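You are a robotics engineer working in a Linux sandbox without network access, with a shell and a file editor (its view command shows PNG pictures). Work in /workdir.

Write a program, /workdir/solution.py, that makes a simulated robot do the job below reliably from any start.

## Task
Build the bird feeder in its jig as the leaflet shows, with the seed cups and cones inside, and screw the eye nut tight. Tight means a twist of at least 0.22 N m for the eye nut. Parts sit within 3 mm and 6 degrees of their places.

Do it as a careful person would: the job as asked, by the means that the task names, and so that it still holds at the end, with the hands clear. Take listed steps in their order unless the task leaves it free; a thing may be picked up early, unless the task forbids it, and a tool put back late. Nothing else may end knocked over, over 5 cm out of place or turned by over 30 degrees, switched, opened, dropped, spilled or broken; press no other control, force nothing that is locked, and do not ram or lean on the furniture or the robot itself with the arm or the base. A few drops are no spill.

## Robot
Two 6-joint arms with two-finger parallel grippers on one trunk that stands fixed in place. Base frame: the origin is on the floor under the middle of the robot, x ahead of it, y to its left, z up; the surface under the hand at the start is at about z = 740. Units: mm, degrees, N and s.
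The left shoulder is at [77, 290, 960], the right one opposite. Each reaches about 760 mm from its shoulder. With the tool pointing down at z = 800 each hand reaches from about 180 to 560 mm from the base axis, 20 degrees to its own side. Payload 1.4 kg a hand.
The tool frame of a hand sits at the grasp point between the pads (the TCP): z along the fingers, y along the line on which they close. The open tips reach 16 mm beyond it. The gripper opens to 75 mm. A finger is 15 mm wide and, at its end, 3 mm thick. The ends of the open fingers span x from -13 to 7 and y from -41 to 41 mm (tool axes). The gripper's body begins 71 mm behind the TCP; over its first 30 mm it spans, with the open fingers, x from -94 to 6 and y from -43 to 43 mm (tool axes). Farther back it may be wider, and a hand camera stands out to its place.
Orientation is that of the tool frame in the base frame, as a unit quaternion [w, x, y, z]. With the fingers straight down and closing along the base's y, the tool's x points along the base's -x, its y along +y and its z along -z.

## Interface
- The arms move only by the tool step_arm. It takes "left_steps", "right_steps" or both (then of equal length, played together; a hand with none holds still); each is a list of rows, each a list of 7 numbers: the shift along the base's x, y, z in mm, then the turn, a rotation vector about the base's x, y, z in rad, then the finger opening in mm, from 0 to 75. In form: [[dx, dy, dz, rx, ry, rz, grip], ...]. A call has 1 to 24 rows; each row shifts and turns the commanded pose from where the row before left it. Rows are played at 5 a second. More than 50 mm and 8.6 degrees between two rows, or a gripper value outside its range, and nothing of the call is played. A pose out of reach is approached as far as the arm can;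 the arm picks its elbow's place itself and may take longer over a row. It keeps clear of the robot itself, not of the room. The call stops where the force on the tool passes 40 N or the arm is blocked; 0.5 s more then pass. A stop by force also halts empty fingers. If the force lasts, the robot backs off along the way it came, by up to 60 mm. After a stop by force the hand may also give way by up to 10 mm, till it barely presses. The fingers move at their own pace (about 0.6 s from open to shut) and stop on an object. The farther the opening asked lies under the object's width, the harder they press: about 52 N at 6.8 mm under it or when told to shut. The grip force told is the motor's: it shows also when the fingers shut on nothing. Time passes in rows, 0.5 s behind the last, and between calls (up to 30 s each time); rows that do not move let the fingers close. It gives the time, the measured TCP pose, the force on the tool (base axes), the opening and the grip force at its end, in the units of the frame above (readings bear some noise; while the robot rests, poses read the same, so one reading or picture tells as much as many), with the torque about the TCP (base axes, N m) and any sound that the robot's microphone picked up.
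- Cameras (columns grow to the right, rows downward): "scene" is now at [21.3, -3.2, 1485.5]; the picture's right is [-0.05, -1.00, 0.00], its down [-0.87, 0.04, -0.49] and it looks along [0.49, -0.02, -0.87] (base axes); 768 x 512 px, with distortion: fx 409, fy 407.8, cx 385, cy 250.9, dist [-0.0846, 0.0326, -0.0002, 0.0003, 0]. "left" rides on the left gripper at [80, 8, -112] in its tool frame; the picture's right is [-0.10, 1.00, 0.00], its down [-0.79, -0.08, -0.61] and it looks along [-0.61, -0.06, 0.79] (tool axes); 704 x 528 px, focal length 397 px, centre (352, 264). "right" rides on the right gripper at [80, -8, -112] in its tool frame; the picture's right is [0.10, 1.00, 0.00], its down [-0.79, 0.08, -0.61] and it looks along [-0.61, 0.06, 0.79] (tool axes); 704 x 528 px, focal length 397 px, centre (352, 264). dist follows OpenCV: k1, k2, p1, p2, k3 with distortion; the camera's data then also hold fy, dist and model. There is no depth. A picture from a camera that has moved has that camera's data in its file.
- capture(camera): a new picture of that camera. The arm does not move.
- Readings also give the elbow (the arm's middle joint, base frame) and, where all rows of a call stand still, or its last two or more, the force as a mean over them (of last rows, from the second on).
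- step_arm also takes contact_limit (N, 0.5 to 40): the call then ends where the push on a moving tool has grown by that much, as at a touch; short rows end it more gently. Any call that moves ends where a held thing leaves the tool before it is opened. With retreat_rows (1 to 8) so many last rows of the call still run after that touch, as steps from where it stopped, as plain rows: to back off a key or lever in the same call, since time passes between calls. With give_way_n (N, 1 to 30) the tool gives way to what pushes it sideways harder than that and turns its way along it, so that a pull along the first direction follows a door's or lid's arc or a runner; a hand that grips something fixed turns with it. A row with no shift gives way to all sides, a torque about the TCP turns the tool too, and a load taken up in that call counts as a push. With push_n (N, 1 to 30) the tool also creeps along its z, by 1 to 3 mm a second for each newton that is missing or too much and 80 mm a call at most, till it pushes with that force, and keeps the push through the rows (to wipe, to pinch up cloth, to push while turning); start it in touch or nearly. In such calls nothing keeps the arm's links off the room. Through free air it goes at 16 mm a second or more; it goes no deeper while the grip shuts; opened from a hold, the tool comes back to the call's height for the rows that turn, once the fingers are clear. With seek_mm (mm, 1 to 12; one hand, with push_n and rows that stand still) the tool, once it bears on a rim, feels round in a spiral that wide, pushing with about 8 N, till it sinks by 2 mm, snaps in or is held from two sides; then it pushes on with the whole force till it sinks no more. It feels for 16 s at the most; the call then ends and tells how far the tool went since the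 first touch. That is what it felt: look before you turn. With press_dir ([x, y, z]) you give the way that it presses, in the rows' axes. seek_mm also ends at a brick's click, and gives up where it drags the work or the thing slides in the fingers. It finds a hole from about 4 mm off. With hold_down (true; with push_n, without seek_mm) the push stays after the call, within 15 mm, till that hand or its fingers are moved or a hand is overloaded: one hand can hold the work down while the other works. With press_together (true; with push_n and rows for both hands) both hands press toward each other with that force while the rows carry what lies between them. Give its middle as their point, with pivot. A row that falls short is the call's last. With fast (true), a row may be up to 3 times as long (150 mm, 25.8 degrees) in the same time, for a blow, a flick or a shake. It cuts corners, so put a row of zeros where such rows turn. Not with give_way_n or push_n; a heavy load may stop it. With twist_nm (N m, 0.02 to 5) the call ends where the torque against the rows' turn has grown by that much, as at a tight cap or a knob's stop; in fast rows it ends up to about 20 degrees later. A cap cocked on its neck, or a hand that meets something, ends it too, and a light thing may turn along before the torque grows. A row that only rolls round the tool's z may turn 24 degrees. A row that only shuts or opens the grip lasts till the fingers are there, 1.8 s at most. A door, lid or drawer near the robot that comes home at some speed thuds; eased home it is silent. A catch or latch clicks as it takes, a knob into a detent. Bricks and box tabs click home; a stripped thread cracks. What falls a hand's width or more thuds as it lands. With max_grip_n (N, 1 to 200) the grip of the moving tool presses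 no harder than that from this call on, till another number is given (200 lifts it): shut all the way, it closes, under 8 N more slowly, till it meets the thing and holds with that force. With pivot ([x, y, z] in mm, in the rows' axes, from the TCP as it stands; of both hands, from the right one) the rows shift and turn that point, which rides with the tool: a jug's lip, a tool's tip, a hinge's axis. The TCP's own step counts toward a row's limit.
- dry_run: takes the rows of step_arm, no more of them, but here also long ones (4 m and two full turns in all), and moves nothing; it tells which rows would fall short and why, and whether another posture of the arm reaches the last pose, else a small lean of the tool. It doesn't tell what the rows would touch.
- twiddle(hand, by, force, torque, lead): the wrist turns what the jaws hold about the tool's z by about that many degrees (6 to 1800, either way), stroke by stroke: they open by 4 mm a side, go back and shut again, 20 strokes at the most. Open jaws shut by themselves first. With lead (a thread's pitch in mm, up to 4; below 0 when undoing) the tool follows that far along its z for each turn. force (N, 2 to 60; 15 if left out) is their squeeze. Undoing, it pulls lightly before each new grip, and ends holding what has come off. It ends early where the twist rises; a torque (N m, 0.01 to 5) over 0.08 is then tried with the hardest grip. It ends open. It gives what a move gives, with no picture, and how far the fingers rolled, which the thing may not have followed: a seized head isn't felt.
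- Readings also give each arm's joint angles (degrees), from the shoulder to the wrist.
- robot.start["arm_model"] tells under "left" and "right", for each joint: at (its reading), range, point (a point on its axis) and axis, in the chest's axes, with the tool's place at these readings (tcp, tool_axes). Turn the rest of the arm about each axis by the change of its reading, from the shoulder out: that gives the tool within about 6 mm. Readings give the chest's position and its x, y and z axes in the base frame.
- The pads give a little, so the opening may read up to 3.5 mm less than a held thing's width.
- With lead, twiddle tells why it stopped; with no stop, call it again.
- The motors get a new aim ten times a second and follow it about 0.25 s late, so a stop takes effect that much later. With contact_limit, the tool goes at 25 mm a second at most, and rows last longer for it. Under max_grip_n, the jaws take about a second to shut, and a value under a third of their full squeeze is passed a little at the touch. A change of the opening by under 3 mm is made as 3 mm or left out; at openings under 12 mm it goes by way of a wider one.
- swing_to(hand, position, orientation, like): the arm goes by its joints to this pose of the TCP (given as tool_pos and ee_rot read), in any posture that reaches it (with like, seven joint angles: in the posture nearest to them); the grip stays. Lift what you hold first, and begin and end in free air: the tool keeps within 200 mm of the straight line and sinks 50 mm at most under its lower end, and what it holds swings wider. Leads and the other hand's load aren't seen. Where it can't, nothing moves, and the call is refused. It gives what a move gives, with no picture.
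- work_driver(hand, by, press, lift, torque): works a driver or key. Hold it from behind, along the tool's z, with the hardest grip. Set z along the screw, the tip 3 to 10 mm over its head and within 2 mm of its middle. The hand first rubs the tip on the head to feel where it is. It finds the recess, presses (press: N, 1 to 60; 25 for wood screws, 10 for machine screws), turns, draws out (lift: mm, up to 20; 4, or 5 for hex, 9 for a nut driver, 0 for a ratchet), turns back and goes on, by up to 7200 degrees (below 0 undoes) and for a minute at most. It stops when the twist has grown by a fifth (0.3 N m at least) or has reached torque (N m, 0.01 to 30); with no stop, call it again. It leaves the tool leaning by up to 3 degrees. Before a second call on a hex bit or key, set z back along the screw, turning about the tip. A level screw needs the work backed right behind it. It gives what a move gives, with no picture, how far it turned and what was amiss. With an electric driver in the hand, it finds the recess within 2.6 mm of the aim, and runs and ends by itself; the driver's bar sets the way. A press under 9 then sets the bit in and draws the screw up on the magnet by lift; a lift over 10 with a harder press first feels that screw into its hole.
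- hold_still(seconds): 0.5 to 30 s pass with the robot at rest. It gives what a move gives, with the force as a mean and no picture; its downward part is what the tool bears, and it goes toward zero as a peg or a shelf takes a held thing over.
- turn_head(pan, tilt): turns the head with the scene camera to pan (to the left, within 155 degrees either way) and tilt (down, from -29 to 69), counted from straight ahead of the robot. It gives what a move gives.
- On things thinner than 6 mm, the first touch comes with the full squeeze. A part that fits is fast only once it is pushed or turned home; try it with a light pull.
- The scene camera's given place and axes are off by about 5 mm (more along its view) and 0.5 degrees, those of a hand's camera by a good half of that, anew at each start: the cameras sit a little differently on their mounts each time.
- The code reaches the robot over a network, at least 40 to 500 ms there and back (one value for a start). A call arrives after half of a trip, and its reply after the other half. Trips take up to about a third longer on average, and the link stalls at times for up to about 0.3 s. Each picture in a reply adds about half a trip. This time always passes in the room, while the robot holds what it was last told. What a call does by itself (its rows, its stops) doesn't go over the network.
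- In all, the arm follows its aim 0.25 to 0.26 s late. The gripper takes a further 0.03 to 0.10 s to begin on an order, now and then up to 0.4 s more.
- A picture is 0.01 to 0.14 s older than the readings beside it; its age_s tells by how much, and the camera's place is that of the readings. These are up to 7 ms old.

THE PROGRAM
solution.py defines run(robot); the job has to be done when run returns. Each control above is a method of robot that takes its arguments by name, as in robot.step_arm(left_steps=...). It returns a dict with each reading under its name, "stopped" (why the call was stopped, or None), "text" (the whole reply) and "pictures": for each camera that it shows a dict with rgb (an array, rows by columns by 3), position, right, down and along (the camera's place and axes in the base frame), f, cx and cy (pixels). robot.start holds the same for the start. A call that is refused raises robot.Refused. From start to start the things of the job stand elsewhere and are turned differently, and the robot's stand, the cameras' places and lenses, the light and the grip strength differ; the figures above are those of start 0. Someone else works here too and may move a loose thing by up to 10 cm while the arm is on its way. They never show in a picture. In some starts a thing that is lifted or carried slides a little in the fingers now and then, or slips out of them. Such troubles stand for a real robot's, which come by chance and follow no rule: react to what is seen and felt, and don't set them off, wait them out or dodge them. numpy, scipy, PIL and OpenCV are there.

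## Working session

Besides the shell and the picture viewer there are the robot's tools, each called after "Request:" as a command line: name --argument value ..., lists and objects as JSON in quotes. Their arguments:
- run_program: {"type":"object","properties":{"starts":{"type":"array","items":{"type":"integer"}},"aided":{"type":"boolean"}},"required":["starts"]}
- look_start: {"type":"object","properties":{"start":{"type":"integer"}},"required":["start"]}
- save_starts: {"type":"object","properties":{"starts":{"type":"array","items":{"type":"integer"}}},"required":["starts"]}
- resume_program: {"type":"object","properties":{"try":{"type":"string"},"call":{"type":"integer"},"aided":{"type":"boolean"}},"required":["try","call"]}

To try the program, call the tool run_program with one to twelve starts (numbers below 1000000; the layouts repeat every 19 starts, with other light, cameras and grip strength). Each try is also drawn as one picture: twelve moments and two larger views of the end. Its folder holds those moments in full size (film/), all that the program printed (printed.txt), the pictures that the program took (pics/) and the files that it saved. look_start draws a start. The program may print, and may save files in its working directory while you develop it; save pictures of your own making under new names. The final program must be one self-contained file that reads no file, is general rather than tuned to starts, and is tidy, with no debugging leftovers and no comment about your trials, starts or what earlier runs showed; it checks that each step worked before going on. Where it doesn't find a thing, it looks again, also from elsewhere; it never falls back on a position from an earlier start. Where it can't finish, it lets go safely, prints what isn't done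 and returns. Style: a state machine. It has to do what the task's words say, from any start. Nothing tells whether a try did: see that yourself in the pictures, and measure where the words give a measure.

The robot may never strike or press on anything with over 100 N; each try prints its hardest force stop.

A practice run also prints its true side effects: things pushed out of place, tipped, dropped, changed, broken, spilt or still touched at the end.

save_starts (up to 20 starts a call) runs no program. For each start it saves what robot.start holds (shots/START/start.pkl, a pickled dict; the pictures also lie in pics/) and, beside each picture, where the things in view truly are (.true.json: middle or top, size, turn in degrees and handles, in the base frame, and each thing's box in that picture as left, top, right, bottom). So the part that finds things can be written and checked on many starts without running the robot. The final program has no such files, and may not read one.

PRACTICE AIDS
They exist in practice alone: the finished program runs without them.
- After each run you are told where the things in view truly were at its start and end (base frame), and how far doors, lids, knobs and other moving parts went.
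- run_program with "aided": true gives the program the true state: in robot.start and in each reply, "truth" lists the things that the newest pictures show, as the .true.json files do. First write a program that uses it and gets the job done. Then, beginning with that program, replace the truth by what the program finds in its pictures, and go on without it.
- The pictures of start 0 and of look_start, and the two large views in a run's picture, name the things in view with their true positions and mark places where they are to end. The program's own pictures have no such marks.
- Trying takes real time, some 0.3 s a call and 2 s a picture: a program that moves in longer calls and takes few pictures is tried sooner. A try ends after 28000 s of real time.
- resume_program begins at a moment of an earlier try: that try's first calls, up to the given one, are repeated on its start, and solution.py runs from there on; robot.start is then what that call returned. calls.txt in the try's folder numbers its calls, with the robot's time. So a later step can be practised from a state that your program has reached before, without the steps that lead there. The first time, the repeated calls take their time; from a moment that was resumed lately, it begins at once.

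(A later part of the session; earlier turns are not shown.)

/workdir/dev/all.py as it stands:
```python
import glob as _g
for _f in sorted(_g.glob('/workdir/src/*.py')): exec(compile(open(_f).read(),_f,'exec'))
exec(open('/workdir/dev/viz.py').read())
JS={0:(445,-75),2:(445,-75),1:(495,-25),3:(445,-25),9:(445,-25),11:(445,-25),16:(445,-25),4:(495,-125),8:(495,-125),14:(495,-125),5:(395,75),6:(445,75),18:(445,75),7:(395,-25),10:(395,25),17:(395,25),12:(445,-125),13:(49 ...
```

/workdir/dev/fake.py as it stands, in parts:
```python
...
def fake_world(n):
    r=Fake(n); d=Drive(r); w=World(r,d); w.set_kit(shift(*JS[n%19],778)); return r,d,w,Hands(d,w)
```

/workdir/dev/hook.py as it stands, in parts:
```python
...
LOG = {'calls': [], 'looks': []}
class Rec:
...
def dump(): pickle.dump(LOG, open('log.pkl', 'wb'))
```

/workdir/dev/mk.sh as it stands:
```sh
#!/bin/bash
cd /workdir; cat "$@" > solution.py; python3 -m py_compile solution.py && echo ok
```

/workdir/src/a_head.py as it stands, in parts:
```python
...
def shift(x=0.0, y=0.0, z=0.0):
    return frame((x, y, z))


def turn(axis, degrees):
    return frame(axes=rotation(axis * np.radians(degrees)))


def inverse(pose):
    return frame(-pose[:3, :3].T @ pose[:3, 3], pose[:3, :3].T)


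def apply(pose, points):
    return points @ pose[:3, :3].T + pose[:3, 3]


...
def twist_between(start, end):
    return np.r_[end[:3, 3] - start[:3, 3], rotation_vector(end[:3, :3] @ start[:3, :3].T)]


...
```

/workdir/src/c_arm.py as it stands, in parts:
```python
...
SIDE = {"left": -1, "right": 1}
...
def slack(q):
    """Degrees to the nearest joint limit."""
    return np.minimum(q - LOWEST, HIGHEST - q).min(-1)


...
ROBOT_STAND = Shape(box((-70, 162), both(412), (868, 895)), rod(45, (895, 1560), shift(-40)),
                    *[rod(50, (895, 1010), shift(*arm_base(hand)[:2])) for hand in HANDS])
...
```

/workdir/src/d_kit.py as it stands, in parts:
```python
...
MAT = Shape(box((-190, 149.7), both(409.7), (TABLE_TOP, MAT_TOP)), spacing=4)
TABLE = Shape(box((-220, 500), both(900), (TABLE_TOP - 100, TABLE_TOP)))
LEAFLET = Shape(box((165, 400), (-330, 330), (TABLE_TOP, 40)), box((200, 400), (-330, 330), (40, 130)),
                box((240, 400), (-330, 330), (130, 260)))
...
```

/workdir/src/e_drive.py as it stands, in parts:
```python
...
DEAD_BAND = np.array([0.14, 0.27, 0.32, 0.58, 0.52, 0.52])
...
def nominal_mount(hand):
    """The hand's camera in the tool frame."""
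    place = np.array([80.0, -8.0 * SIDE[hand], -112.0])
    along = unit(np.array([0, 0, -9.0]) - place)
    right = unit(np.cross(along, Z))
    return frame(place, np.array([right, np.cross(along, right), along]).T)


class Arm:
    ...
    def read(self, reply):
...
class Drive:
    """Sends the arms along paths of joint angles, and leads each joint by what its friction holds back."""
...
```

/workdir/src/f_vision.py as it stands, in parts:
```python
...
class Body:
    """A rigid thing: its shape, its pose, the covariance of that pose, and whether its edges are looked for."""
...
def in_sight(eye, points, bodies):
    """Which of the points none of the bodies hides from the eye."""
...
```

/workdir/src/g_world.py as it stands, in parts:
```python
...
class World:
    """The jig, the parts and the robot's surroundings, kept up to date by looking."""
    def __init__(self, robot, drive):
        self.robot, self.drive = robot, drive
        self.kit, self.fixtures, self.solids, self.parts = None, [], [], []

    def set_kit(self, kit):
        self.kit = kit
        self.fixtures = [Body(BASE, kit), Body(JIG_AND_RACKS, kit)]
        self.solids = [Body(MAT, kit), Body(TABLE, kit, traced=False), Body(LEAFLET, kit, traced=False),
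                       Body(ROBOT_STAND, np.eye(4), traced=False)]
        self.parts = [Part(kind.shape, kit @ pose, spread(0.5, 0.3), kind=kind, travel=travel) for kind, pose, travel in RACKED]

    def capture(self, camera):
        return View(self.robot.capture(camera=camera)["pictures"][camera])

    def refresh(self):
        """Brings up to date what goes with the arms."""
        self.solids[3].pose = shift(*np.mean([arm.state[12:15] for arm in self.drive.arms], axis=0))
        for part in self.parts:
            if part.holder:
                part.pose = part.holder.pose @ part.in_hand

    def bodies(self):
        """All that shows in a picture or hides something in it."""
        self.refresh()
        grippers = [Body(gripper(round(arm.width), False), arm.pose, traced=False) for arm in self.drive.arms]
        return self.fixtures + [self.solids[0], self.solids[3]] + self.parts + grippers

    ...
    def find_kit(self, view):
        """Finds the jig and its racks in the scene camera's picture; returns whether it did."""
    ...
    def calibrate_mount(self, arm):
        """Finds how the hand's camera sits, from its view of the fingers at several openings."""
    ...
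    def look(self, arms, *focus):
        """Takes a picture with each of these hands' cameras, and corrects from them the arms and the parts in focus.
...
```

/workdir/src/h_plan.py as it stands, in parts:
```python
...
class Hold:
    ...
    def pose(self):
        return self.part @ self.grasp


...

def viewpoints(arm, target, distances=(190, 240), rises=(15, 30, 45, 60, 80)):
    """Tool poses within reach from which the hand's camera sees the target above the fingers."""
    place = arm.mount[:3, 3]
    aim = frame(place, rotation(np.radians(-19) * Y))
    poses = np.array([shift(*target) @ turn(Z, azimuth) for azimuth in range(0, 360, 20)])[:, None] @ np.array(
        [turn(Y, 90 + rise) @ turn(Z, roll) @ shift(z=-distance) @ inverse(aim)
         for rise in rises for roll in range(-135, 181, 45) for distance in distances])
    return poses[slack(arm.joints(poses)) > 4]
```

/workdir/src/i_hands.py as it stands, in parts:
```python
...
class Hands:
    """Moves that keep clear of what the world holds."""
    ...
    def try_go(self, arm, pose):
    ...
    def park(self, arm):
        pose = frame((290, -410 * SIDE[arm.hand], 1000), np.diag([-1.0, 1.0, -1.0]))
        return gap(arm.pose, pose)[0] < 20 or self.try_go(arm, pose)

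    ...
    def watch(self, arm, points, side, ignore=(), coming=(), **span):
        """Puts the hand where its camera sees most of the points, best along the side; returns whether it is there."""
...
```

View /workdir/pics/z.png

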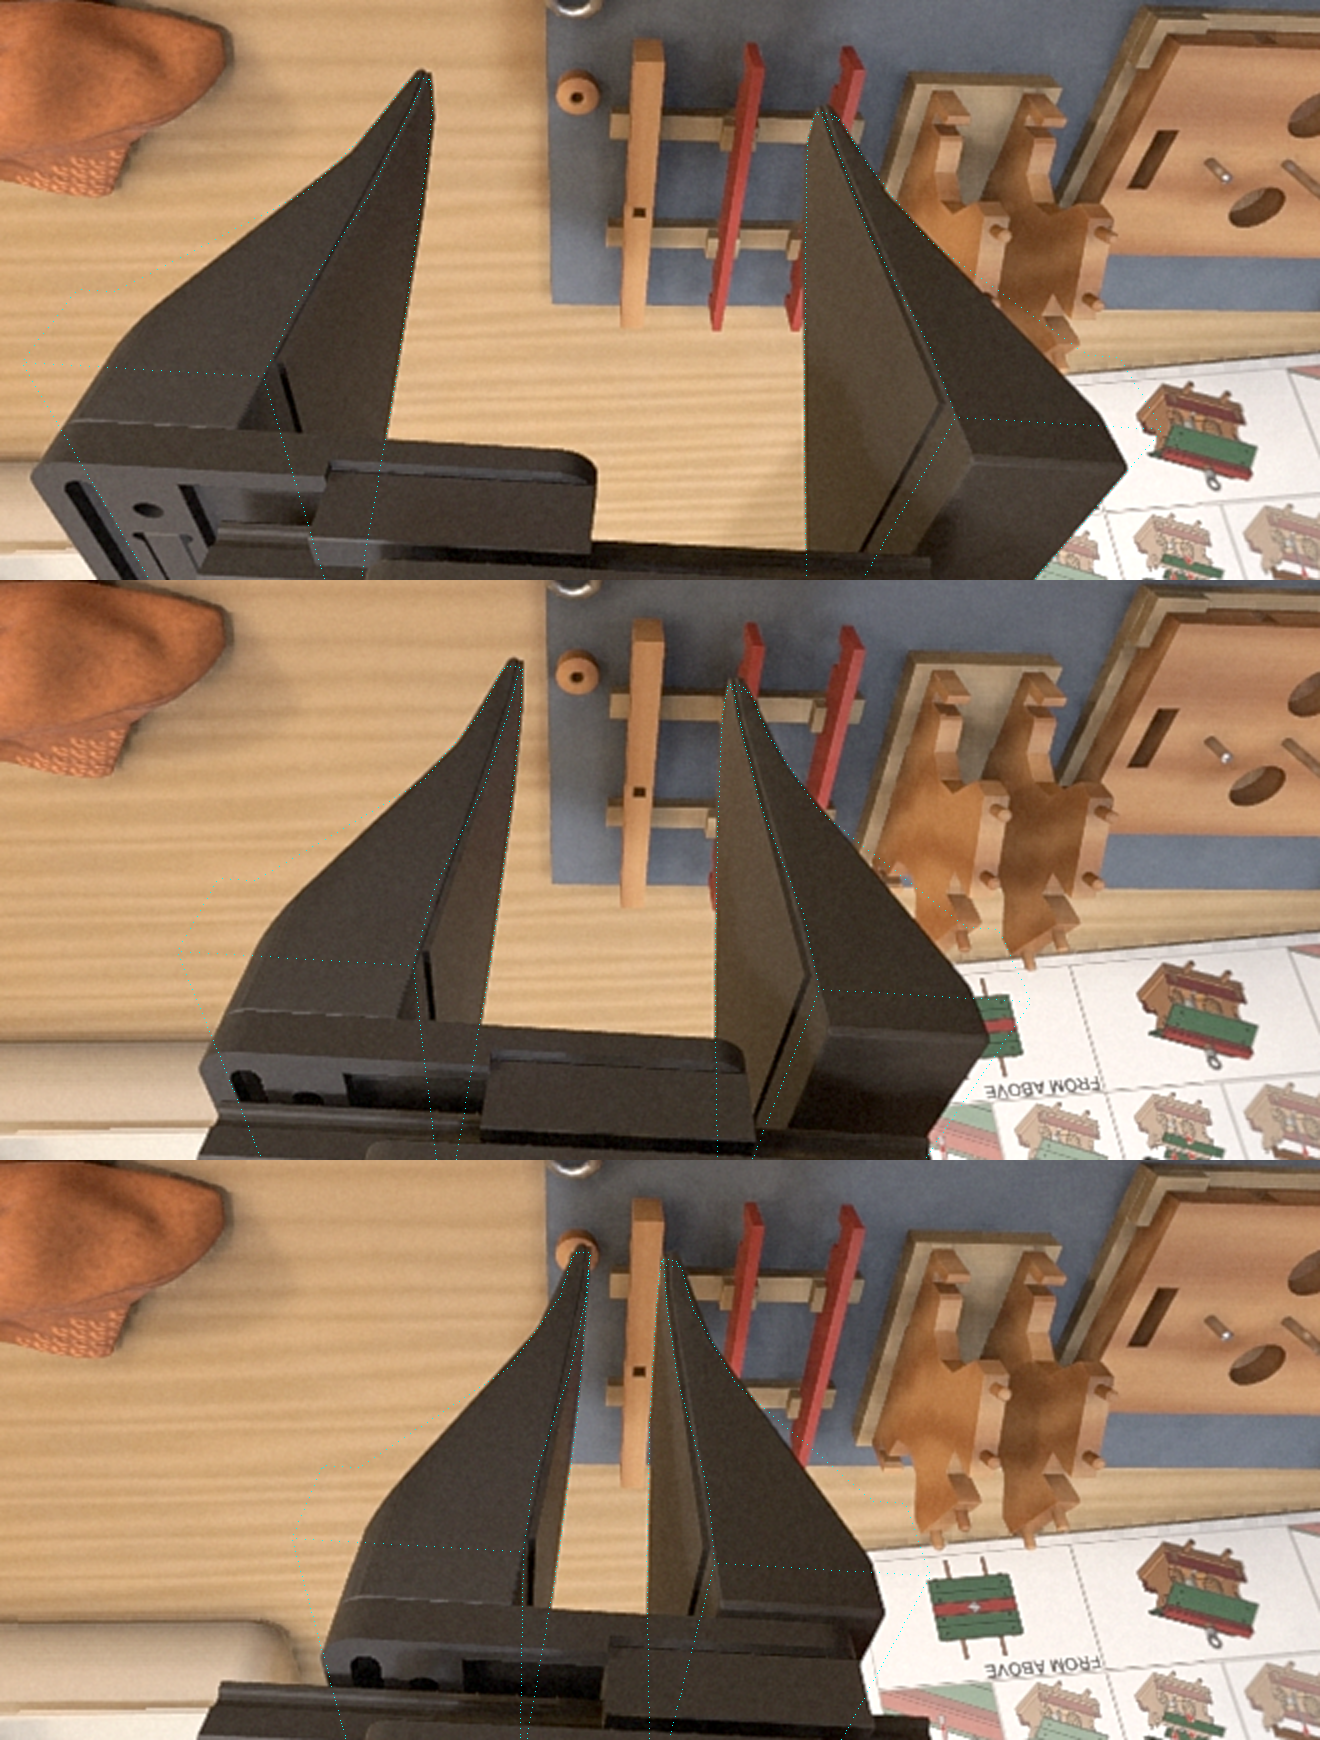

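```bash
cd /workdir && cat dev/fitpar.py; python3 - <<'E'
p='/workdir/src/h_plan.py'; s=open(p).read()
s=s.replace("distances=(190, 240), rises=(15, 30, 45, 60, 80)","distances=(230, 280), rises=(15, 30, 45, 60, 80)")
open(p,'w').write(s)
p='/workdir/src/g_world.py'; s=open(p).read()
s=s.replace('''        self.kit, self.fixtures, self.solids, self.parts = None, [], [], []
''','''        self.stand = Body(ROBOT_STAND, np.eye(4), traced=False)
        self.kit, self.fixtures, self.solids, self.parts = None, [], [self.stand], []
''')
s=s.replace('''        self.solids = [Body(MAT, kit), Body(TABLE, kit, traced=False), Body(LEAFLET, kit, traced=False),
                       Body(ROBOT_STAND, np.eye(4), traced=False)]''','''        self.solids = [Body(MAT, kit), self.stand, Body(TABLE, kit, traced=False), Body(LEAFLET, kit, traced=False)]''')
s=s.replace("self.solids[3].pose = shift","self.stand.pose = shift").replace("self.fixtures + [self.solids[0], self.solids[3]] + self.parts","self.fixtures + self.solids[:2] + self.parts")
open(p,'w').write(s)
p='/workdir/src/i_hands.py'; s=open(p).read()
s=s.replace("(290, -410 * SIDE[arm.hand], 1000)","(280, -450 * SIDE[arm.hand], 1010)")
open(p,'w').write(s)
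E
cat > dev/x3.py <<'E'
def main(robot):
    d=Drive(robot); w=World(robot,d); h=Hands(d,w)
    for a in d.arms: h.park(a)
    v=w.capture('scene'); print(w.find_kit(v),w.kit[:3,3]); LOG['scene']=(v.n,v.pose,w.kit)
    for a in d.arms:
        w.calibrate_mount(a); print(a.hand,'mount',twist_between(nominal_mount(a.hand),a.mount)*[1,1,1,57,57,57])
    for a in d.arms:
        s=-SIDE[a.hand]
        for xs in ((0,100,200),(-210,-110,-10)):
            pts=apply(w.kit,np.array([[x,s*y,-15] for x in xs for y in range(10,560,60)]))
            if h.watch(a,pts,Z,distances=(380,450),rises=(60,75,88)): w.look([a])
        h.park(a)
E
cat > dev/t14.py <<'E'
exec(open('/workdir/dev/all.py').read()); exec(open('/workdir/dev/fake.py').read())
DEAD_BAND*=0
for n in (7,4,13,5):
    r,d,w,h=fake_world(n)
    for a in d.arms: h.park(a)
    for a in d.arms:
        s=-SIDE[a.hand]
        for xs in ((0,100,200),(-210,-110,-10)):
            pts=apply(w.kit,np.array([[x,s*y,-15] for x in xs for y in range(10,560,60)])); t=time.time()
            ok=h.watch(a,pts,Z,distances=(380,450),rises=(60,75,88)); c=a.pose@a.mount; l=apply(inverse(c),pts)
            seen=in_sight(c[:3,3],pts,w.bodies()[-2:])&(abs(l[:, :2]) < l[:, 2:] * (0.85, 0.63)).all(1)
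            print(n,a.hand,ok,a.pose[:3,3],a.pose[:3,2],a.pose[:3,0],seen.mean().round(2),round(time.time()-t,1),r.t)
        h.park(a)
E
python3 dev/t14.py
```

```text
for f in('src/a_head.py','src/b_shapes.py','src/f_vision.py','dev/model.py','dev/viz.py'): exec(open('/workdir/'+f).read())
def fitpar(build,par,names,views,poses_of,iters=(4,3,2,1.4,1,1),fixed_views=False,free_bodies=None):
    """views: list of View; poses_of(B,view)-> list of (shape name,pose)"""
    par=dict(par)
    for width in iters:
        S,B=build(par); D={}
        for n in names:
            p=dict(par); p[n]+=.03; S2,B2=build(p); d={}
            for k in S:
                if len(S[k].pieces)==len(S2[k].pieces) and all(np.array_equal(a.corners,b.corners) for u,v in zip(S[k].pieces,S2[k].pieces) for a,b in zip(u,v)): continue
                o=S[k].outline; o2=S2[k].outline
                dist,i=cKDTree(np.c_[o2[0],2*abs(o2[1])]).query(np.c_[o[0],2*abs(o[1])])
                dd=o2[0][i]-o[0]; dd-=o[1]*(dd*o[1]).sum(1)[:,None]; dd[np.linalg.norm(dd,axis=1)>.12]=0; d[k]=dd/.03
            D[n]=(d,B2)
        trees={k:cKDTree(S[k].outline[0]) for k in S}
        H=np.eye(len(names))/3**2; g=np.zeros(len(names)); sup=[]
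        for v in views:
            PB=poses_of(B,v); bodies=[Body(S[n],p) for n,p in PB]
            tr=Trace(v,bodies,pitch=3); v.cov=None
            if not fixed_views: adjust([tr],[v],(2,1.4,1,1))
            tr.measure(int(2.5*width)+1); off,w=tr.match(width); sup.append(tr.support()[0])
            A=np.zeros((len(off),len(names))); m=np.einsum('ni,nij->nj',tr.across,tr.motion)
            idx=np.zeros(len(off),int)
            for j,(n,p) in enumerate(PB):
                s=tr.owner==j
                if s.any(): idx[s]=trees[n].query(tr.place[s])[1]
            for c,n in enumerate(names):
                d,B2=D[n]; PB2=poses_of(B2,v)
                for j,(k,p) in enumerate(PB):
                    s=tr.owner==j
                    if k in d: A[s,c]+=((d[k][idx[s]]@p[:3,:3].T)*m[s]).sum(1)
                    if not np.array_equal(PB2[j][1],p): A[s,c]+=((apply(PB2[j][1],tr.place[s])-tr.points[s])/.03*m[s]).sum(1)
            if not fixed_views:
                C=np.einsum('ni,nij->nj',tr.across,tr.jacobian(v.pose[:3,3])); Cw=C.T*w
                P=np.linalg.solve(Cw@C+1e-6*np.eye(6),Cw); A=A-C@(P@A); off=off-C@(P@off)
            H+=(A.T*w)@A; g+=(A.T*w)@off
        st=np.linalg.solve(H,g); sd=np.sqrt(np.diag(np.linalg.inv(H)))
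        for n,s in zip(names,st): par[n]+=s
        print(width,np.mean(sup),abs(st).max(),flush=True)
    print(', '.join(f'{n}={par[n]:.2f}'+(f'(~{s:.1f})' if s>.25 else '') for n,s in zip(names,sd)))
    return par
7 left True [404.9  247.   997.41] [ 0.19 -0.   -0.98] [-0.98 -0.   -0.19] 0.77 0.2 7.200000000000002
7 left True [221.12 190.96 997.41] [ 0.15  0.12 -0.98] [-0.75 -0.63 -0.19] 0.7 0.1 9.999999999999996
7 right True [ 404.9  -297.    997.41] [ 0.19  0.   -0.98] [-0.98  0.   -0.19] 0.77 0.2 15.59999999999998
7 right True [ 194.9  -297.    997.41] [ 0.19  0.   -0.98] [-0.98  0.   -0.19] 0.77 0.1 18.199999999999974
4 left True [468.86  59.6  958.23] [ 0.58  0.49 -0.66] [0.5  0.42 0.75] 0.73 0.1 11.399999999999995
4 left True [233.83 108.49 958.23] [ 0.71  0.26 -0.66] [0.62 0.22 0.75] 0.83 0.1 14.199999999999987
4 right True [ 528.34 -333.63  994.5 ] [ 0.34 -0.12 -0.93] [ 0.21  0.98 -0.05] 0.63 0.1 26.199999999999957
4 right True [ 357.74 -377.34 1011.24] [ 0.23  0.02 -0.97] [0.53 0.84 0.14] 0.7 0.2 28.59999999999995
13 left True [484.98 309.54 988.85] [ 0.34  0.12 -0.93] [-0.47  0.88 -0.05] 0.6 0.1 8.200000000000003
13 left True [294.9  297.   997.41] [ 0.19 -0.   -0.98] [-0.98 -0.   -0.19] 0.77 0.2 11.599999999999993
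13 right True [ 499.86 -277.05  994.5 ] [ 0.27  0.23 -0.93] [-0.74  0.67 -0.05] 0.6 0.1 16.99999999999998
13 right True [ 294.9  -247.    997.41] [ 0.19  0.   -0.98] [-0.98  0.   -0.19] 0.77 0.2 19.799999999999972
5 left True [413.07 316.67 997.41] [ 0.18  0.07 -0.98] [-0.92 -0.34 -0.19] 0.77 0.1 8.800000000000002
5 left True [ 257.74  327.34 1011.24] [ 0.23 -0.02 -0.97] [ 0.53 -0.84  0.14] 0.7 0.1 13.399999999999988
5 right True [ 404.9  -197.    997.41] [ 0.19 -0.   -0.98] [-0.98 -0.   -0.19] 0.77 0.2 21.799999999999965
5 right True [ 194.9  -197.    997.41] [ 0.19  0.   -0.98] [-0.98 -0.   -0.19] 0.77 0.2 24.39999999999996
```

```bash
cd /workdir && cat > dev/x3.py <<'E'
def survey_pose(target):
    x = 0.5 * target[0] + 110
    tilt = np.degrees(np.arctan2(target[0] - x + 95, 380)) - 20
    return shift(x, target[1], 1000) @ turn(Y, 180 - tilt)
def main(robot):
    d=Drive(robot); w=World(robot,d); h=Hands(d,w)
    for a in d.arms: h.park(a)
    v=w.capture('scene'); print(w.find_kit(v),w.kit[:3,3]); LOG['scene']=(v.n,v.pose,w.kit)
    for a in d.arms:
        w.calibrate_mount(a); print(a.hand,'mount',twist_between(nominal_mount(a.hand),a.mount)*[1,1,1,57,57,57])
    for a in d.arms:
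        s=-SIDE[a.hand]
        for x in (-110,100):
            if h.try_go(a,survey_pose(apply(w.kit,np.array([x,s*280,0])))): w.look([a])
        h.park(a)
E
cat > dev/t14.py <<'E'
exec(open('/workdir/dev/all.py').read()); exec(open('/workdir/dev/fake.py').read()); exec(open('/workdir/dev/x3.py').read())
DEAD_BAND*=0
for n in (7,4,13,5):
    r,d,w,h=fake_world(n)
    for a in d.arms: h.park(a)
    for a in d.arms:
        s=-SIDE[a.hand]
        for xs in ((-210,-110,-10),(0,100,200)):
            pts=apply(w.kit,np.array([[x,s*y,-15] for x in xs for y in range(10,560,60)])); t=time.time()
            ok=h.try_go(a,survey_pose(pts.mean(0))); c=a.pose@a.mount; l=apply(inverse(c),pts)
            seen=in_sight(c[:3,3],pts,w.bodies()[-2:])&(abs(l[:, :2]) < l[:, 2:] * (0.85, 0.63)).all(1)
            print(n,a.hand,ok,a.pose[:3,3],a.pose[:3,2],a.pose[:3,0],seen.mean().round(2),round(time.time()-t,1),r.t,slack(a.q))
        h.park(a)
E
python3 dev/t14.py; dev/mk.sh src/*.py dev/hook.py dev/x3.py
```

```text
7 left True [ 252.5  255.  1000. ] [-0.03 -0.   -1.  ] [-1.   -0.    0.03] 0.67 0.0 7.000000000000002 3.651345439090761
7 left True [ 357.5  255.  1000. ] [ 0.2   0.   -0.98] [-0.98 -0.   -0.2 ] 0.93 0.0 9.0 15.243695767985088
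7 right True [ 252.5 -305.  1000. ] [-0.03  0.   -1.  ] [-1.    0.    0.03] 0.67 0.0 13.799999999999986 3.5319792602512337
7 right True [ 357.5 -305.  1000. ] [ 0.2  -0.   -0.98] [-0.98  0.   -0.2 ] 0.93 0.0 15.799999999999981 15.43528805330665
4 left True [ 302.5  155.  1000. ] [ 0.09  0.   -1.  ] [-1.   -0.   -0.09] 0.8 0.0 8.000000000000004 8.428434625679444
4 left True [ 407.5  155.  1000. ] [ 0.29 -0.   -0.96] [-0.96  0.   -0.29] 0.97 0.0 9.999999999999998 16.80913543024799
4 right True [ 302.5 -405.  1000. ] [ 0.09  0.   -1.  ] [-1.   -0.   -0.09] 0.8 0.0 14.999999999999984 9.019550311362352
4 right True [ 407.5 -405.  1000. ] [ 0.29 -0.   -0.96] [-0.96  0.   -0.29] 0.97 0.0 16.999999999999982 18.416567055718303
13 left True [ 302.5  305.  1000. ] [ 0.09 -0.   -1.  ] [-1.   -0.   -0.09] 0.8 0.0 7.000000000000002 9.429163409201621
13 left True [ 407.5  305.  1000. ] [ 0.29 -0.   -0.96] [-0.96  0.   -0.29] 0.97 0.0 9.0 20.044874189598247
13 right True [ 302.5 -255.  1000. ] [ 0.09  0.   -1.  ] [-1.   -0.   -0.09] 0.8 0.0 14.199999999999985 9.375024513245577
13 right True [ 407.5 -255.  1000. ] [ 0.29  0.   -0.96] [-0.96  0.   -0.29] 0.97 0.0 16.19999999999998 19.759093030359466
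5 left True [ 252.5  355.  1000. ] [-0.03 -0.   -1.  ] [-1.    0.    0.03] 0.67 0.0 8.200000000000003 3.704708084196767
5 left True [ 357.5  355.  1000. ] [ 0.2   0.   -0.98] [-0.98 -0.   -0.2 ] 0.93 0.0 10.199999999999998 15.145788584532113
5 right True [ 252.5 -205.  1000. ] [-0.03 -0.   -1.  ] [-1.   -0.    0.03] 0.67 0.0 15.199999999999983 3.942846417996691
5 right True [ 357.5 -205.  1000. ] [ 0.2   0.   -0.98] [-0.98  0.   -0.2 ] 0.93 0.0 17.19999999999998 14.529066121380126
ok
```

```bash
cd /workdir && sed -i 's/target\[1\], 1000)/target[1], 980)/' dev/x3.py && python3 dev/t14.py | cut -c1-12,85- | head -4; dev/mk.sh src/*.py dev/hook.py dev/x3.py
```

```text
7 left True 00000000000002 8.186117053648047
7 left True  19.811608331909966
7 right True 13.999999999999986 8.064343638812247
7 right True 15.99999999999998 19.999782190613786
ok
```

Request:
run_program --starts '[19,20,21,22,23,24,25,26,27,28]'

```text
start 19: the program crashed; ended at 0 s after 0 calls; force stops 0; side effects: none; picture: runs/010_start19/film.png
truly, at the start (base frame, mm): feeder gable middle [485.0, -225.0, 811.0], turned 0.0 degrees; feeder gable middle [485.0, -275.0, 811.0], turned 0.0 degrees; side rail middle [485.0, -330.0, 771.0], turned 0.0 degrees; side rail middle [485.0, -380.0, 771.0], turned 0.0 degrees; ridge beam middle [485.0, -433.0, 770.0], turned 0.0 degrees; roof slat middle [485.0, 67.0, 759.0], turned 0.0 degrees; roof slat middle [485.0, 127.0, 759.0], turned 0.0 degrees; roof slat middle [485.0, 187.0, 759.0], turned 0.0 degrees; roof slat middle [485.0, 247.0, 759.0], turned 0.0 degrees; ridge board middle [436.0, 391.0, 756.0], turned 74.0 degrees; perch middle [317.0, 67.0, 761.0], turned -90.0 degrees; perch middle [317.0, 109.0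, 761.0], turned -90.0 degrees; perch middle [317.0, 151.0, 761.0], turned -90.0 degrees; perch middle [317.0, 193.0, 761.0], turned -90.0 degrees; seed cup middle [285.0, 396.0, 760.0], turned -136.0 degrees; seeded cone middle [278.0, -449.0, 775.0], turned -178.0 degrees
truly, at the end (base frame, mm): feeder gable middle [485.0, -225.0, 811.0], turned 0.0 degrees; feeder gable middle [485.0, -275.0, 811.0], turned 0.0 degrees; side rail middle [485.0, -330.0, 771.0], turned 0.0 degrees; side rail middle [485.0, -380.0, 771.0], turned 0.0 degrees; ridge beam middle [485.0, -433.0, 770.0], turned 0.0 degrees; roof slat middle [485.0, 67.0, 759.0], turned 0.0 degrees; roof slat middle [485.0, 127.0, 759.0], turned 0.0 degrees; roof slat middle [485.0, 187.0, 759.0], turned 0.0 degrees; roof slat middle [485.0, 247.0, 759.0], turned 0.0 degrees; ridge board middle [436.0, 391.0, 756.0], turned 74.0 degrees; perch middle [317.0, 67.0, 761.0], turned -90.0 degrees; perch middle [317.0, 109.0, 761.0], turned -90.0 degrees; perch middle [317.0, 151.0, 761.0], turned -90.0 degrees; perch middle [317.0, 193.0, 761.0], turned -90.0 degrees; seed cup middle [285.0, 396.0, 760.0], turned -136.0 degrees; seeded cone middle [278.0, -449.0, 775.0], turned -178.0 degrees
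Traceback (most recent call last):
KeyError: 'run'

start 20: the program crashed; ended at 0 s after 0 calls; force stops 0; side effects: none; picture: runs/010_start20/film.png
truly, at the start (base frame, mm): feeder gable middle [535.0, -175.0, 811.0], turned 0.0 degrees; feeder gable middle [535.0, -225.0, 811.0], turned 0.0 degrees; side rail middle [535.0, -280.0, 771.0], turned 0.0 degrees; side rail middle [535.0, -330.0, 771.0], turned 0.0 degrees; ridge beam middle [535.0, -383.0, 770.0], turned 0.0 degrees; roof slat middle [535.0, 117.0, 759.0], turned 0.0 degrees; roof slat middle [535.0, 177.0, 759.0], turned 0.0 degrees; roof slat middle [535.0, 237.0, 759.0], turned 0.0 degrees; roof slat middle [535.0, 297.0, 759.0], turned 0.0 degrees; ridge board middle [476.0, 427.0, 752.0], turned -146.0 degrees; perch middle [367.0, 117.0, 761.0], turned -90.0 degrees; perch middle [367.0, 159.0, 761.0], turned -90.0 degrees; perch middle [367.0, 201.0, 761.0], turned -90.0 degrees; perch middle [367.0, 243.0, 761.0], turned -90.0 degrees; seed cup middle [372.0, -22.0, 768.0], turned -47.0 degrees; seeded cone middle [341.0, 52.0, 775.0], turned 55.0 degrees
truly, at the end (base frame, mm): feeder gable middle [535.0, -175.0, 811.0], turned 0.0 degrees; feeder gable middle [535.0, -225.0, 811.0], turned 0.0 degrees; side rail middle [535.0, -280.0, 771.0], turned 0.0 degrees; side rail middle [535.0, -330.0, 771.0], turned 0.0 degrees; ridge beam middle [535.0, -383.0, 770.0], turned 0.0 degrees; roof slat middle [535.0, 117.0, 759.0], turned 0.0 degrees; roof slat middle [535.0, 177.0, 759.0], turned 0.0 degrees; roof slat middle [535.0, 237.0, 759.0], turned 0.0 degrees; roof slat middle [535.0, 297.0, 759.0], turned 0.0 degrees; ridge board middle [476.0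, 427.0, 752.0], turned -146.0 degrees; perch middle [367.0, 117.0, 761.0], turned -90.0 degrees; perch middle [367.0, 159.0, 761.0], turned -90.0 degrees; perch middle [367.0, 201.0, 761.0], turned -90.0 degrees; perch middle [367.0, 243.0, 761.0], turned -90.0 degrees; seed cup middle [372.0, -22.0, 768.0], turned -47.0 degrees; seeded cone middle [341.0, 52.0, 775.0], turned 55.0 degrees
Traceback (most recent call last):
KeyError: 'run'

start 21: the program crashed; ended at 0 s after 0 calls; force stops 0; side effects: none; picture: runs/010_start21/film.png
truly, at the start (base frame, mm): feeder gable middle [485.0, -225.0, 811.0], turned 0.0 degrees; feeder gable middle [485.0, -275.0, 811.0], turned 0.0 degrees; side rail middle [485.0, -330.0, 771.0], turned 0.0 degrees; side rail middle [485.0, -380.0, 771.0], turned 0.0 degrees; ridge beam middle [485.0, -433.0, 770.0], turned 0.0 degrees; roof slat middle [485.0, 67.0, 759.0], turned 0.0 degrees; roof slat middle [485.0, 127.0, 759.0], turned 0.0 degrees; roof slat middle [485.0, 187.0, 759.0], turned 0.0 degrees; roof slat middle [485.0, 247.0, 759.0], turned 0.0 degrees; ridge board middle [484.0, 363.0, 757.0], turned 133.0 degrees; perch middle [318.0, 67.0, 761.0], turned -90.0 degrees; perch middle [318.0, 109.0, 761.0], turned -90.0 degrees; perch middle [318.0, 151.0, 761.0], turned -90.0 degrees; perch middle [318.0, 193.0, 761.0], turned -90.0 degrees; seed cup middle [356.0, 376.0, 755.0], turned 179.0 degrees; seeded cone middle [263.0, 8.0, 775.0], turned -99.0 degrees
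truly, at the end (base frame, mm): feeder gable middle [485.0, -225.0, 811.0], turned 0.0 degrees; feeder gable middle [485.0, -275.0, 811.0], turned 0.0 degrees; side rail middle [485.0, -330.0, 771.0], turned 0.0 degrees; side rail middle [485.0, -380.0, 771.0], turned 0.0 degrees; ridge beam middle [485.0, -433.0, 770.0], turned 0.0 degrees; roof slat middle [485.0, 67.0, 759.0], turned 0.0 degrees; roof slat middle [485.0, 127.0, 759.0], turned 0.0 degrees; roof slat middle [485.0, 187.0, 759.0], turned 0.0 degrees; roof slat middle [485.0, 247.0, 759.0], turned 0.0 degrees; ridge board middle [484.0, 363.0, 757.0], turned 133.0 degrees; perch middle [318.0, 67.0, 761.0], turned -90.0 degrees; perch middle [318.0, 109.0, 761.0], turned -90.0 degrees; perch middle [318.0, 151.0, 761.0], turned -90.0 degrees; perch middle [318.0, 193.0, 761.0], turned -90.0 degrees; seed cup middle [356.0, 376.0, 755.0], turned 179.0 degrees; seeded cone middle [263.0, 8.0, 775.0], turned -99.0 degrees
Traceback (most recent call last):
KeyError: 'run'

start 22: the program crashed; ended at 0 s after 0 calls; force stops 0; side effects: none; picture: runs/010_start22/film.png
truly, at the start (base frame, mm): feeder gable middle [485.0, -175.0, 811.0], turned 0.0 degrees; feeder gable middle [485.0, -225.0, 811.0], turned 0.0 degrees; side rail middle [485.0, -280.0, 771.0], turned 0.0 degrees; side rail middle [485.0, -330.0, 771.0], turned 0.0 degrees; ridge beam middle [465.0, -425.0, 760.0], turned 162.0 degrees; roof slat middle [485.0, 117.0, 759.0], turned 0.0 degrees; roof slat middle [485.0, 177.0, 759.0], turned 0.0 degrees; roof slat middle [485.0, 237.0, 759.0], turned 0.0 degrees; roof slat middle [485.0, 297.0, 759.0], turned 0.0 degrees; ridge board middle [518.0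, 428.0, 753.0], turned 89.0 degrees; perch middle [317.0, 117.0, 761.0], turned -90.0 degrees; perch middle [317.0, 159.0, 761.0], turned -90.0 degrees; perch middle [317.0, 201.0, 761.0], turned -90.0 degrees; perch middle [317.0, 243.0, 761.0], turned -90.0 degrees; seed cup middle [444.0, 458.0, 760.0], turned 61.0 degrees; seeded cone middle [354.0, -159.0, 775.0], turned 61.0 degrees
truly, at the end (base frame, mm): feeder gable middle [485.0, -175.0, 811.0], turned 0.0 degrees; feeder gable middle [485.0, -225.0, 811.0], turned 0.0 degrees; side rail middle [485.0, -280.0, 771.0], turned 0.0 degrees; side rail middle [485.0, -330.0, 771.0], turned 0.0 degrees; ridge beam middle [465.0, -425.0, 760.0], turned 162.0 degrees; roof slat middle [485.0, 117.0, 759.0], turned 0.0 degrees; roof slat middle [485.0, 177.0, 759.0], turned 0.0 degrees; roof slat middle [485.0, 237.0, 759.0], turned 0.0 degrees; roof slat middle [485.0, 297.0, 759.0], turned 0.0 degrees; ridge board middle [518.0, 428.0, 753.0], turned 89.0 degrees; perch middle [317.0, 117.0, 761.0], turned -90.0 degrees; perch middle [317.0, 159.0, 761.0], turned -90.0 degrees; perch middle [317.0, 201.0, 761.0], turned -90.0 degrees; perch middle [317.0, 243.0, 761.0], turned -90.0 degrees; seed cup middle [444.0, 458.0, 760.0], turned 61.0 degrees; seeded cone middle [354.0, -159.0, 775.0], turned 61.0 degrees
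Traceback (most recent call last):
KeyError: 'run'

start 23: the program crashed; ended at 0 s after 0 calls; force stops 0; side effects: none; picture: runs/010_start23/film.png
truly, at the start (base frame, mm): feeder gable middle [535.0, -275.0, 811.0], turned 0.0 degrees; feeder gable middle [535.0, -325.0, 811.0], turned 0.0 degrees; side rail middle [535.0, -380.0, 771.0], turned 0.0 degrees; side rail middle [535.0, -430.0, 771.0], turned 0.0 degrees; ridge beam middle [535.0, -483.0, 770.0], turned 0.0 degrees; roof slat middle [535.0, 17.0, 759.0], turned 0.0 degrees; roof slat middle [535.0, 77.0, 759.0], turned 0.0 degrees; roof slat middle [535.0, 137.0, 759.0], turned 0.0 degrees; roof slat middle [535.0, 197.0, 759.0], turned 0.0 degrees; ridge board middle [595.0, 278.0, 758.0], turned 12.0 degrees; perch middle [367.0, 17.0, 761.0], turned -90.0 degrees; perch middle [367.0, 59.0, 761.0], turned -90.0 degrees; perch middle [367.0, 101.0, 761.0], turned -90.0 degrees; perch middle [367.0, 143.0, 761.0], turned -90.0 degrees; seed cup middle [321.0, 359.0, 760.0], turned -157.0 degrees; seeded cone middle [320.0, -228.0, 775.0], turned -35.0 degrees
truly, at the end (base frame, mm): feeder gable middle [535.0, -275.0, 811.0], turned 0.0 degrees; feeder gable middle [535.0, -325.0, 811.0], turned 0.0 degrees; side rail middle [535.0, -380.0, 771.0], turned 0.0 degrees; side rail middle [535.0, -430.0, 771.0], turned 0.0 degrees; ridge beam middle [535.0, -483.0, 770.0], turned 0.0 degrees; roof slat middle [535.0, 17.0, 759.0], turned 0.0 degrees; roof slat middle [535.0, 77.0, 759.0], turned 0.0 degrees; roof slat middle [535.0, 137.0, 759.0], turned 0.0 degrees; roof slat middle [535.0, 197.0, 759.0], turned 0.0 degrees; ridge board middle [595.0,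 278.0, 758.0], turned 12.0 degrees; perch middle [367.0, 17.0, 761.0], turned -90.0 degrees; perch middle [367.0, 59.0, 761.0], turned -90.0 degrees; perch middle [367.0, 101.0, 761.0], turned -90.0 degrees; perch middle [367.0, 143.0, 761.0], turned -90.0 degrees; seed cup middle [321.0, 359.0, 760.0], turned -157.0 degrees; seeded cone middle [320.0, -228.0, 775.0], turned -35.0 degrees
Traceback (most recent call last):
KeyError: 'run'

start 24: the program crashed; ended at 0 s after 0 calls; force stops 0; side effects: none; picture: runs/010_start24/film.png
truly, at the start (base frame, mm): feeder gable middle [435.0, -75.0, 811.0], turned 0.0 degrees; feeder gable middle [435.0, -125.0, 811.0], turned 0.0 degrees; side rail middle [435.0, -180.0, 771.0], turned 0.0 degrees; side rail middle [435.0, -230.0, 771.0], turned 0.0 degrees; ridge beam middle [435.0, -283.0, 770.0], turned 0.0 degrees; roof slat middle [435.0, 217.0, 759.0], turned 0.0 degrees; roof slat middle [435.0, 277.0, 759.0], turned 0.0 degrees; roof slat middle [435.0, 337.0, 759.0], turned 0.0 degrees; roof slat middle [435.0, 397.0, 759.0], turned 0.0 degrees; ridge board middle [515.0, 514.0, 748.0], turned 177.0 degrees; perch middle [267.0, 217.0, 761.0], turned -90.0 degrees; perch middle [267.0, 259.0, 761.0], turned -90.0 degrees; perch middle [267.0, 301.0, 761.0], turned -90.0 degrees; perch middle [267.0, 343.0, 761.0], turned -90.0 degrees; seed cup middle [321.0, 560.0, 760.0], turned -58.0 degrees; seeded cone middle [238.0, 126.0, 775.0], turned 168.0 degrees
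truly, at the end (base frame, mm): feeder gable middle [435.0, -75.0, 811.0], turned 0.0 degrees; feeder gable middle [435.0, -125.0, 811.0], turned 0.0 degrees; side rail middle [435.0, -180.0, 771.0], turned 0.0 degrees; side rail middle [435.0, -230.0, 771.0], turned 0.0 degrees; ridge beam middle [435.0, -283.0, 770.0], turned 0.0 degrees; roof slat middle [435.0, 217.0, 759.0], turned 0.0 degrees; roof slat middle [435.0, 277.0, 759.0], turned 0.0 degrees; roof slat middle [435.0, 337.0, 759.0], turned 0.0 degrees; roof slat middle [435.0, 397.0, 759.0], turned 0.0 degrees; ridge board middle [515.0, 514.0, 748.0], turned 177.0 degrees; perch middle [267.0, 217.0, 761.0], turned -90.0 degrees; perch middle [267.0, 259.0, 761.0], turned -90.0 degrees; perch middle [267.0, 301.0, 761.0], turned -90.0 degrees; perch middle [267.0, 343.0, 761.0], turned -90.0 degrees; seed cup middle [321.0, 560.0, 760.0], turned -58.0 degrees; seeded cone middle [238.0, 126.0, 775.0], turned 168.0 degrees
Traceback (most recent call last):
KeyError: 'run'

start 25: the program crashed; ended at 0 s after 0 calls; force stops 0; side effects: none; picture: runs/010_start25/film.png
truly, at the start (base frame, mm): feeder gable middle [485.0, -75.0, 811.0], turned 0.0 degrees; feeder gable middle [485.0, -125.0, 811.0], turned 0.0 degrees; side rail middle [485.0, -180.0, 771.0], turned 0.0 degrees; side rail middle [485.0, -230.0, 771.0], turned 0.0 degrees; ridge beam middle [485.0, -283.0, 770.0], turned 0.0 degrees; roof slat middle [485.0, 217.0, 759.0], turned 0.0 degrees; roof slat middle [485.0, 277.0, 759.0], turned 0.0 degrees; roof slat middle [485.0, 337.0, 759.0], turned 0.0 degrees; roof slat middle [485.0, 397.0, 759.0], turned 0.0 degrees; ridge board middle [455.0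, 530.0, 756.0], turned 62.0 degrees; perch middle [318.0, 217.0, 761.0], turned -90.0 degrees; perch middle [318.0, 259.0, 761.0], turned -90.0 degrees; perch middle [317.0, 301.0, 761.0], turned -90.0 degrees; perch middle [317.0, 343.0, 761.0], turned -90.0 degrees; seeded cone middle [339.0, -115.0, 775.0], turned -117.0 degrees; seed cup middle [239.0, 428.0, 760.0], turned -124.0 degrees
truly, at the end (base frame, mm): feeder gable middle [485.0, -75.0, 811.0], turned 0.0 degrees; feeder gable middle [485.0, -125.0, 811.0], turned 0.0 degrees; side rail middle [485.0, -180.0, 771.0], turned 0.0 degrees; side rail middle [485.0, -230.0, 771.0], turned 0.0 degrees; ridge beam middle [485.0, -283.0, 770.0], turned 0.0 degrees; roof slat middle [485.0, 217.0, 759.0], turned 0.0 degrees; roof slat middle [485.0, 277.0, 759.0], turned 0.0 degrees; roof slat middle [485.0, 337.0, 759.0], turned 0.0 degrees; roof slat middle [485.0, 397.0, 759.0], turned 0.0 degrees; ridge board middle [455.0, 530.0, 756.0], turned 62.0 degrees; perch middle [318.0, 217.0, 761.0], turned -90.0 degrees; perch middle [318.0, 259.0, 761.0], turned -90.0 degrees; perch middle [317.0, 301.0, 761.0], turned -90.0 degrees; perch middle [317.0, 343.0, 761.0], turned -90.0 degrees; seeded cone middle [339.0, -115.0, 775.0], turned -117.0 degrees; seed cup middle [239.0, 428.0, 760.0], turned -124.0 degrees
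Traceback (most recent call last):
KeyError: 'run'

start 26: the program crashed; ended at 0 s after 0 calls; force stops 0; side effects: none; picture: runs/010_start26/film.png
truly, at the start (base frame, mm): feeder gable middle [435.0, -175.0, 811.0], turned 0.0 degrees; feeder gable middle [435.0, -225.0, 811.0], turned 0.0 degrees; side rail middle [435.0, -280.0, 771.0], turned 0.0 degrees; side rail middle [435.0, -330.0, 771.0], turned 0.0 degrees; ridge beam middle [415.0, -430.0, 760.0], turned -28.0 degrees; roof slat middle [435.0, 117.0, 759.0], turned 0.0 degrees; roof slat middle [435.0, 177.0, 759.0], turned 0.0 degrees; roof slat middle [435.0, 237.0, 759.0], turned 0.0 degrees; roof slat middle [435.0, 297.0, 759.0], turned 0.0 degrees; ridge board middle [332.0, 449.0, 748.0], turned -178.0 degrees; perch middle [267.0, 117.0, 761.0], turned -90.0 degrees; perch middle [267.0, 159.0, 761.0], turned -90.0 degrees; perch middle [267.0, 201.0, 761.0], turned -90.0 degrees; perch middle [267.0, 243.0, 761.0], turned -90.0 degrees; seed cup middle [189.0, 348.0, 760.0], turned 17.0 degrees; seeded cone middle [207.0, -416.0, 775.0], turned 2.0 degrees
truly, at the end (base frame, mm): feeder gable middle [435.0, -175.0, 811.0], turned 0.0 degrees; feeder gable middle [435.0, -225.0, 811.0], turned 0.0 degrees; side rail middle [435.0, -280.0, 771.0], turned 0.0 degrees; side rail middle [435.0, -330.0, 771.0], turned 0.0 degrees; ridge beam middle [415.0, -430.0, 760.0], turned -28.0 degrees; roof slat middle [435.0, 117.0, 759.0], turned 0.0 degrees; roof slat middle [435.0, 177.0, 759.0], turned 0.0 degrees; roof slat middle [435.0, 237.0, 759.0], turned 0.0 degrees; roof slat middle [435.0, 297.0, 759.0], turned 0.0 degrees; ridge board middle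 [332.0, 449.0, 748.0], turned -178.0 degrees; perch middle [267.0, 117.0, 761.0], turned -90.0 degrees; perch middle [267.0, 159.0, 761.0], turned -90.0 degrees; perch middle [267.0, 201.0, 761.0], turned -90.0 degrees; perch middle [267.0, 243.0, 761.0], turned -90.0 degrees; seed cup middle [189.0, 348.0, 760.0], turned 17.0 degrees; seeded cone middle [207.0, -416.0, 775.0], turned 2.0 degrees
Traceback (most recent call last):
KeyError: 'run'

start 27: the program crashed; ended at 0 s after 0 calls; force stops 0; side effects: none; picture: runs/010_start27/film.png
truly, at the start (base frame, mm): feeder gable middle [535.0, -275.0, 811.0], turned 0.0 degrees; feeder gable middle [535.0, -325.0, 811.0], turned 0.0 degrees; side rail middle [535.0, -380.0, 771.0], turned 0.0 degrees; side rail middle [535.0, -430.0, 771.0], turned 0.0 degrees; ridge beam middle [575.0, -511.0, 760.0], turned -162.0 degrees; roof slat middle [535.0, 17.0, 759.0], turned 0.0 degrees; roof slat middle [535.0, 77.0, 759.0], turned 0.0 degrees; roof slat middle [535.0, 137.0, 759.0], turned 0.0 degrees; roof slat middle [535.0, 197.0, 759.0], turned 0.0 degrees; ridge board middle [438.0, 269.0, 761.0], turned 169.0 degrees; perch middle [367.0, 17.0, 761.0], turned -90.0 degrees; perch middle [367.0, 59.0, 761.0], turned -90.0 degrees; perch middle [367.0, 101.0, 761.0], turned -90.0 degrees; perch middle [367.0, 143.0, 761.0], turned -90.0 degrees; seed cup middle [483.0, 370.0, 760.0], turned 28.0 degrees; seeded cone middle [378.0, -47.0, 775.0], turned 173.0 degrees
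truly, at the end (base frame, mm): feeder gable middle [535.0, -275.0, 811.0], turned 0.0 degrees; feeder gable middle [535.0, -325.0, 811.0], turned 0.0 degrees; side rail middle [535.0, -380.0, 771.0], turned 0.0 degrees; side rail middle [535.0, -430.0, 771.0], turned 0.0 degrees; ridge beam middle [575.0, -511.0, 760.0], turned -162.0 degrees; roof slat middle [535.0, 17.0, 759.0], turned 0.0 degrees; roof slat middle [535.0, 77.0, 759.0], turned 0.0 degrees; roof slat middle [535.0, 137.0, 759.0], turned 0.0 degrees; roof slat middle [535.0, 197.0, 759.0], turned 0.0 degrees; ridge board middle [438.0, 269.0, 761.0], turned 169.0 degrees; perch middle [367.0, 17.0, 761.0], turned -90.0 degrees; perch middle [367.0, 59.0, 761.0], turned -90.0 degrees; perch middle [367.0, 101.0, 761.0], turned -90.0 degrees; perch middle [367.0, 143.0, 761.0], turned -90.0 degrees; seed cup middle [483.0, 370.0, 760.0], turned 28.0 degrees; seeded cone middle [378.0, -47.0, 775.0], turned 173.0 degrees
Traceback (most recent call last):
KeyError: 'run'

start 28: the program crashed; ended at 0 s after 0 calls; force stops 0; side effects: none; picture: runs/010_start28/film.png
truly, at the start (base frame, mm): feeder gable middle [485.0, -175.0, 811.0], turned 0.0 degrees; feeder gable middle [485.0, -225.0, 811.0], turned 0.0 degrees; side rail middle [485.0, -280.0, 771.0], turned 0.0 degrees; side rail middle [485.0, -330.0, 771.0], turned 0.0 degrees; ridge beam middle [457.0, -431.0, 755.0], turned -114.0 degrees; roof slat middle [485.0, 117.0, 759.0], turned 0.0 degrees; roof slat middle [485.0, 177.0, 759.0], turned 0.0 degrees; roof slat middle [485.0, 237.0, 759.0], turned 0.0 degrees; roof slat middle [485.0, 297.0, 759.0], turned 0.0 degrees; ridge board middle [469.0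, 421.0, 756.0], turned -144.0 degrees; perch middle [317.0, 117.0, 761.0], turned -90.0 degrees; perch middle [317.0, 159.0, 761.0], turned -90.0 degrees; perch middle [317.0, 201.0, 761.0], turned -90.0 degrees; perch middle [317.0, 243.0, 761.0], turned -90.0 degrees; seed cup middle [313.0, 76.0, 768.0], turned -147.0 degrees; seeded cone middle [343.0, -492.0, 767.0], turned -10.0 degrees
truly, at the end (base frame, mm): feeder gable middle [485.0, -175.0, 811.0], turned 0.0 degrees; feeder gable middle [485.0, -225.0, 811.0], turned 0.0 degrees; side rail middle [485.0, -280.0, 771.0], turned 0.0 degrees; side rail middle [485.0, -330.0, 771.0], turned 0.0 degrees; ridge beam middle [457.0, -431.0, 755.0], turned -114.0 degrees; roof slat middle [485.0, 117.0, 759.0], turned 0.0 degrees; roof slat middle [485.0, 177.0, 759.0], turned 0.0 degrees; roof slat middle [485.0, 237.0, 759.0], turned 0.0 degrees; roof slat middle [485.0, 297.0, 759.0], turned 0.0 degrees; ridge board middle [469.0, 421.0, 756.0], turned -144.0 degrees; perch middle [317.0, 117.0, 761.0], turned -90.0 degrees; perch middle [317.0, 159.0, 761.0], turned -90.0 degrees; perch middle [317.0, 201.0, 761.0], turned -90.0 degrees; perch middle [317.0, 243.0, 761.0], turned -90.0 degrees; seed cup middle [313.0, 76.0, 768.0], turned -147.0 degrees; seeded cone middle [343.0, -492.0, 767.0], turned -10.0 degrees
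Traceback (most recent call last):
KeyError: 'run'
```

```bash
cd /workdir && rm -rf runs/010_* && head -5 dev/x2.py && cat >> dev/hook.py <<'E'
def run(robot):
    try: main(Rec(robot))
    except Exception: print(traceback.format_exc())
    dump()
E
sed -i '1,4d' dev/x2.py && head -2 dev/x2.py
cat > dev/mk.sh <<'E'
#!/bin/bash
cd /workdir; cat "$@" > solution.py; python3 -c "
import runpy; g=runpy.run_path('solution.py'); assert 'run' in g; print('ok')"; python3 -m pyflakes solution.py 2>/dev/null | grep -i undefined; true
E
dev/mk.sh src/*.py dev/hook.py dev/x3.py; python3 -m pyflakes --version
```

```text
def run(robot):
    try: main(Rec(robot))
    except Exception: print(traceback.format_exc())
    dump()
def main(robot):
def main(robot):
    d=Drive(robot); w=World(robot,d); h=Hands(d,w); L,R=d.arms
ok
python3.13: No module named pyflakes
```

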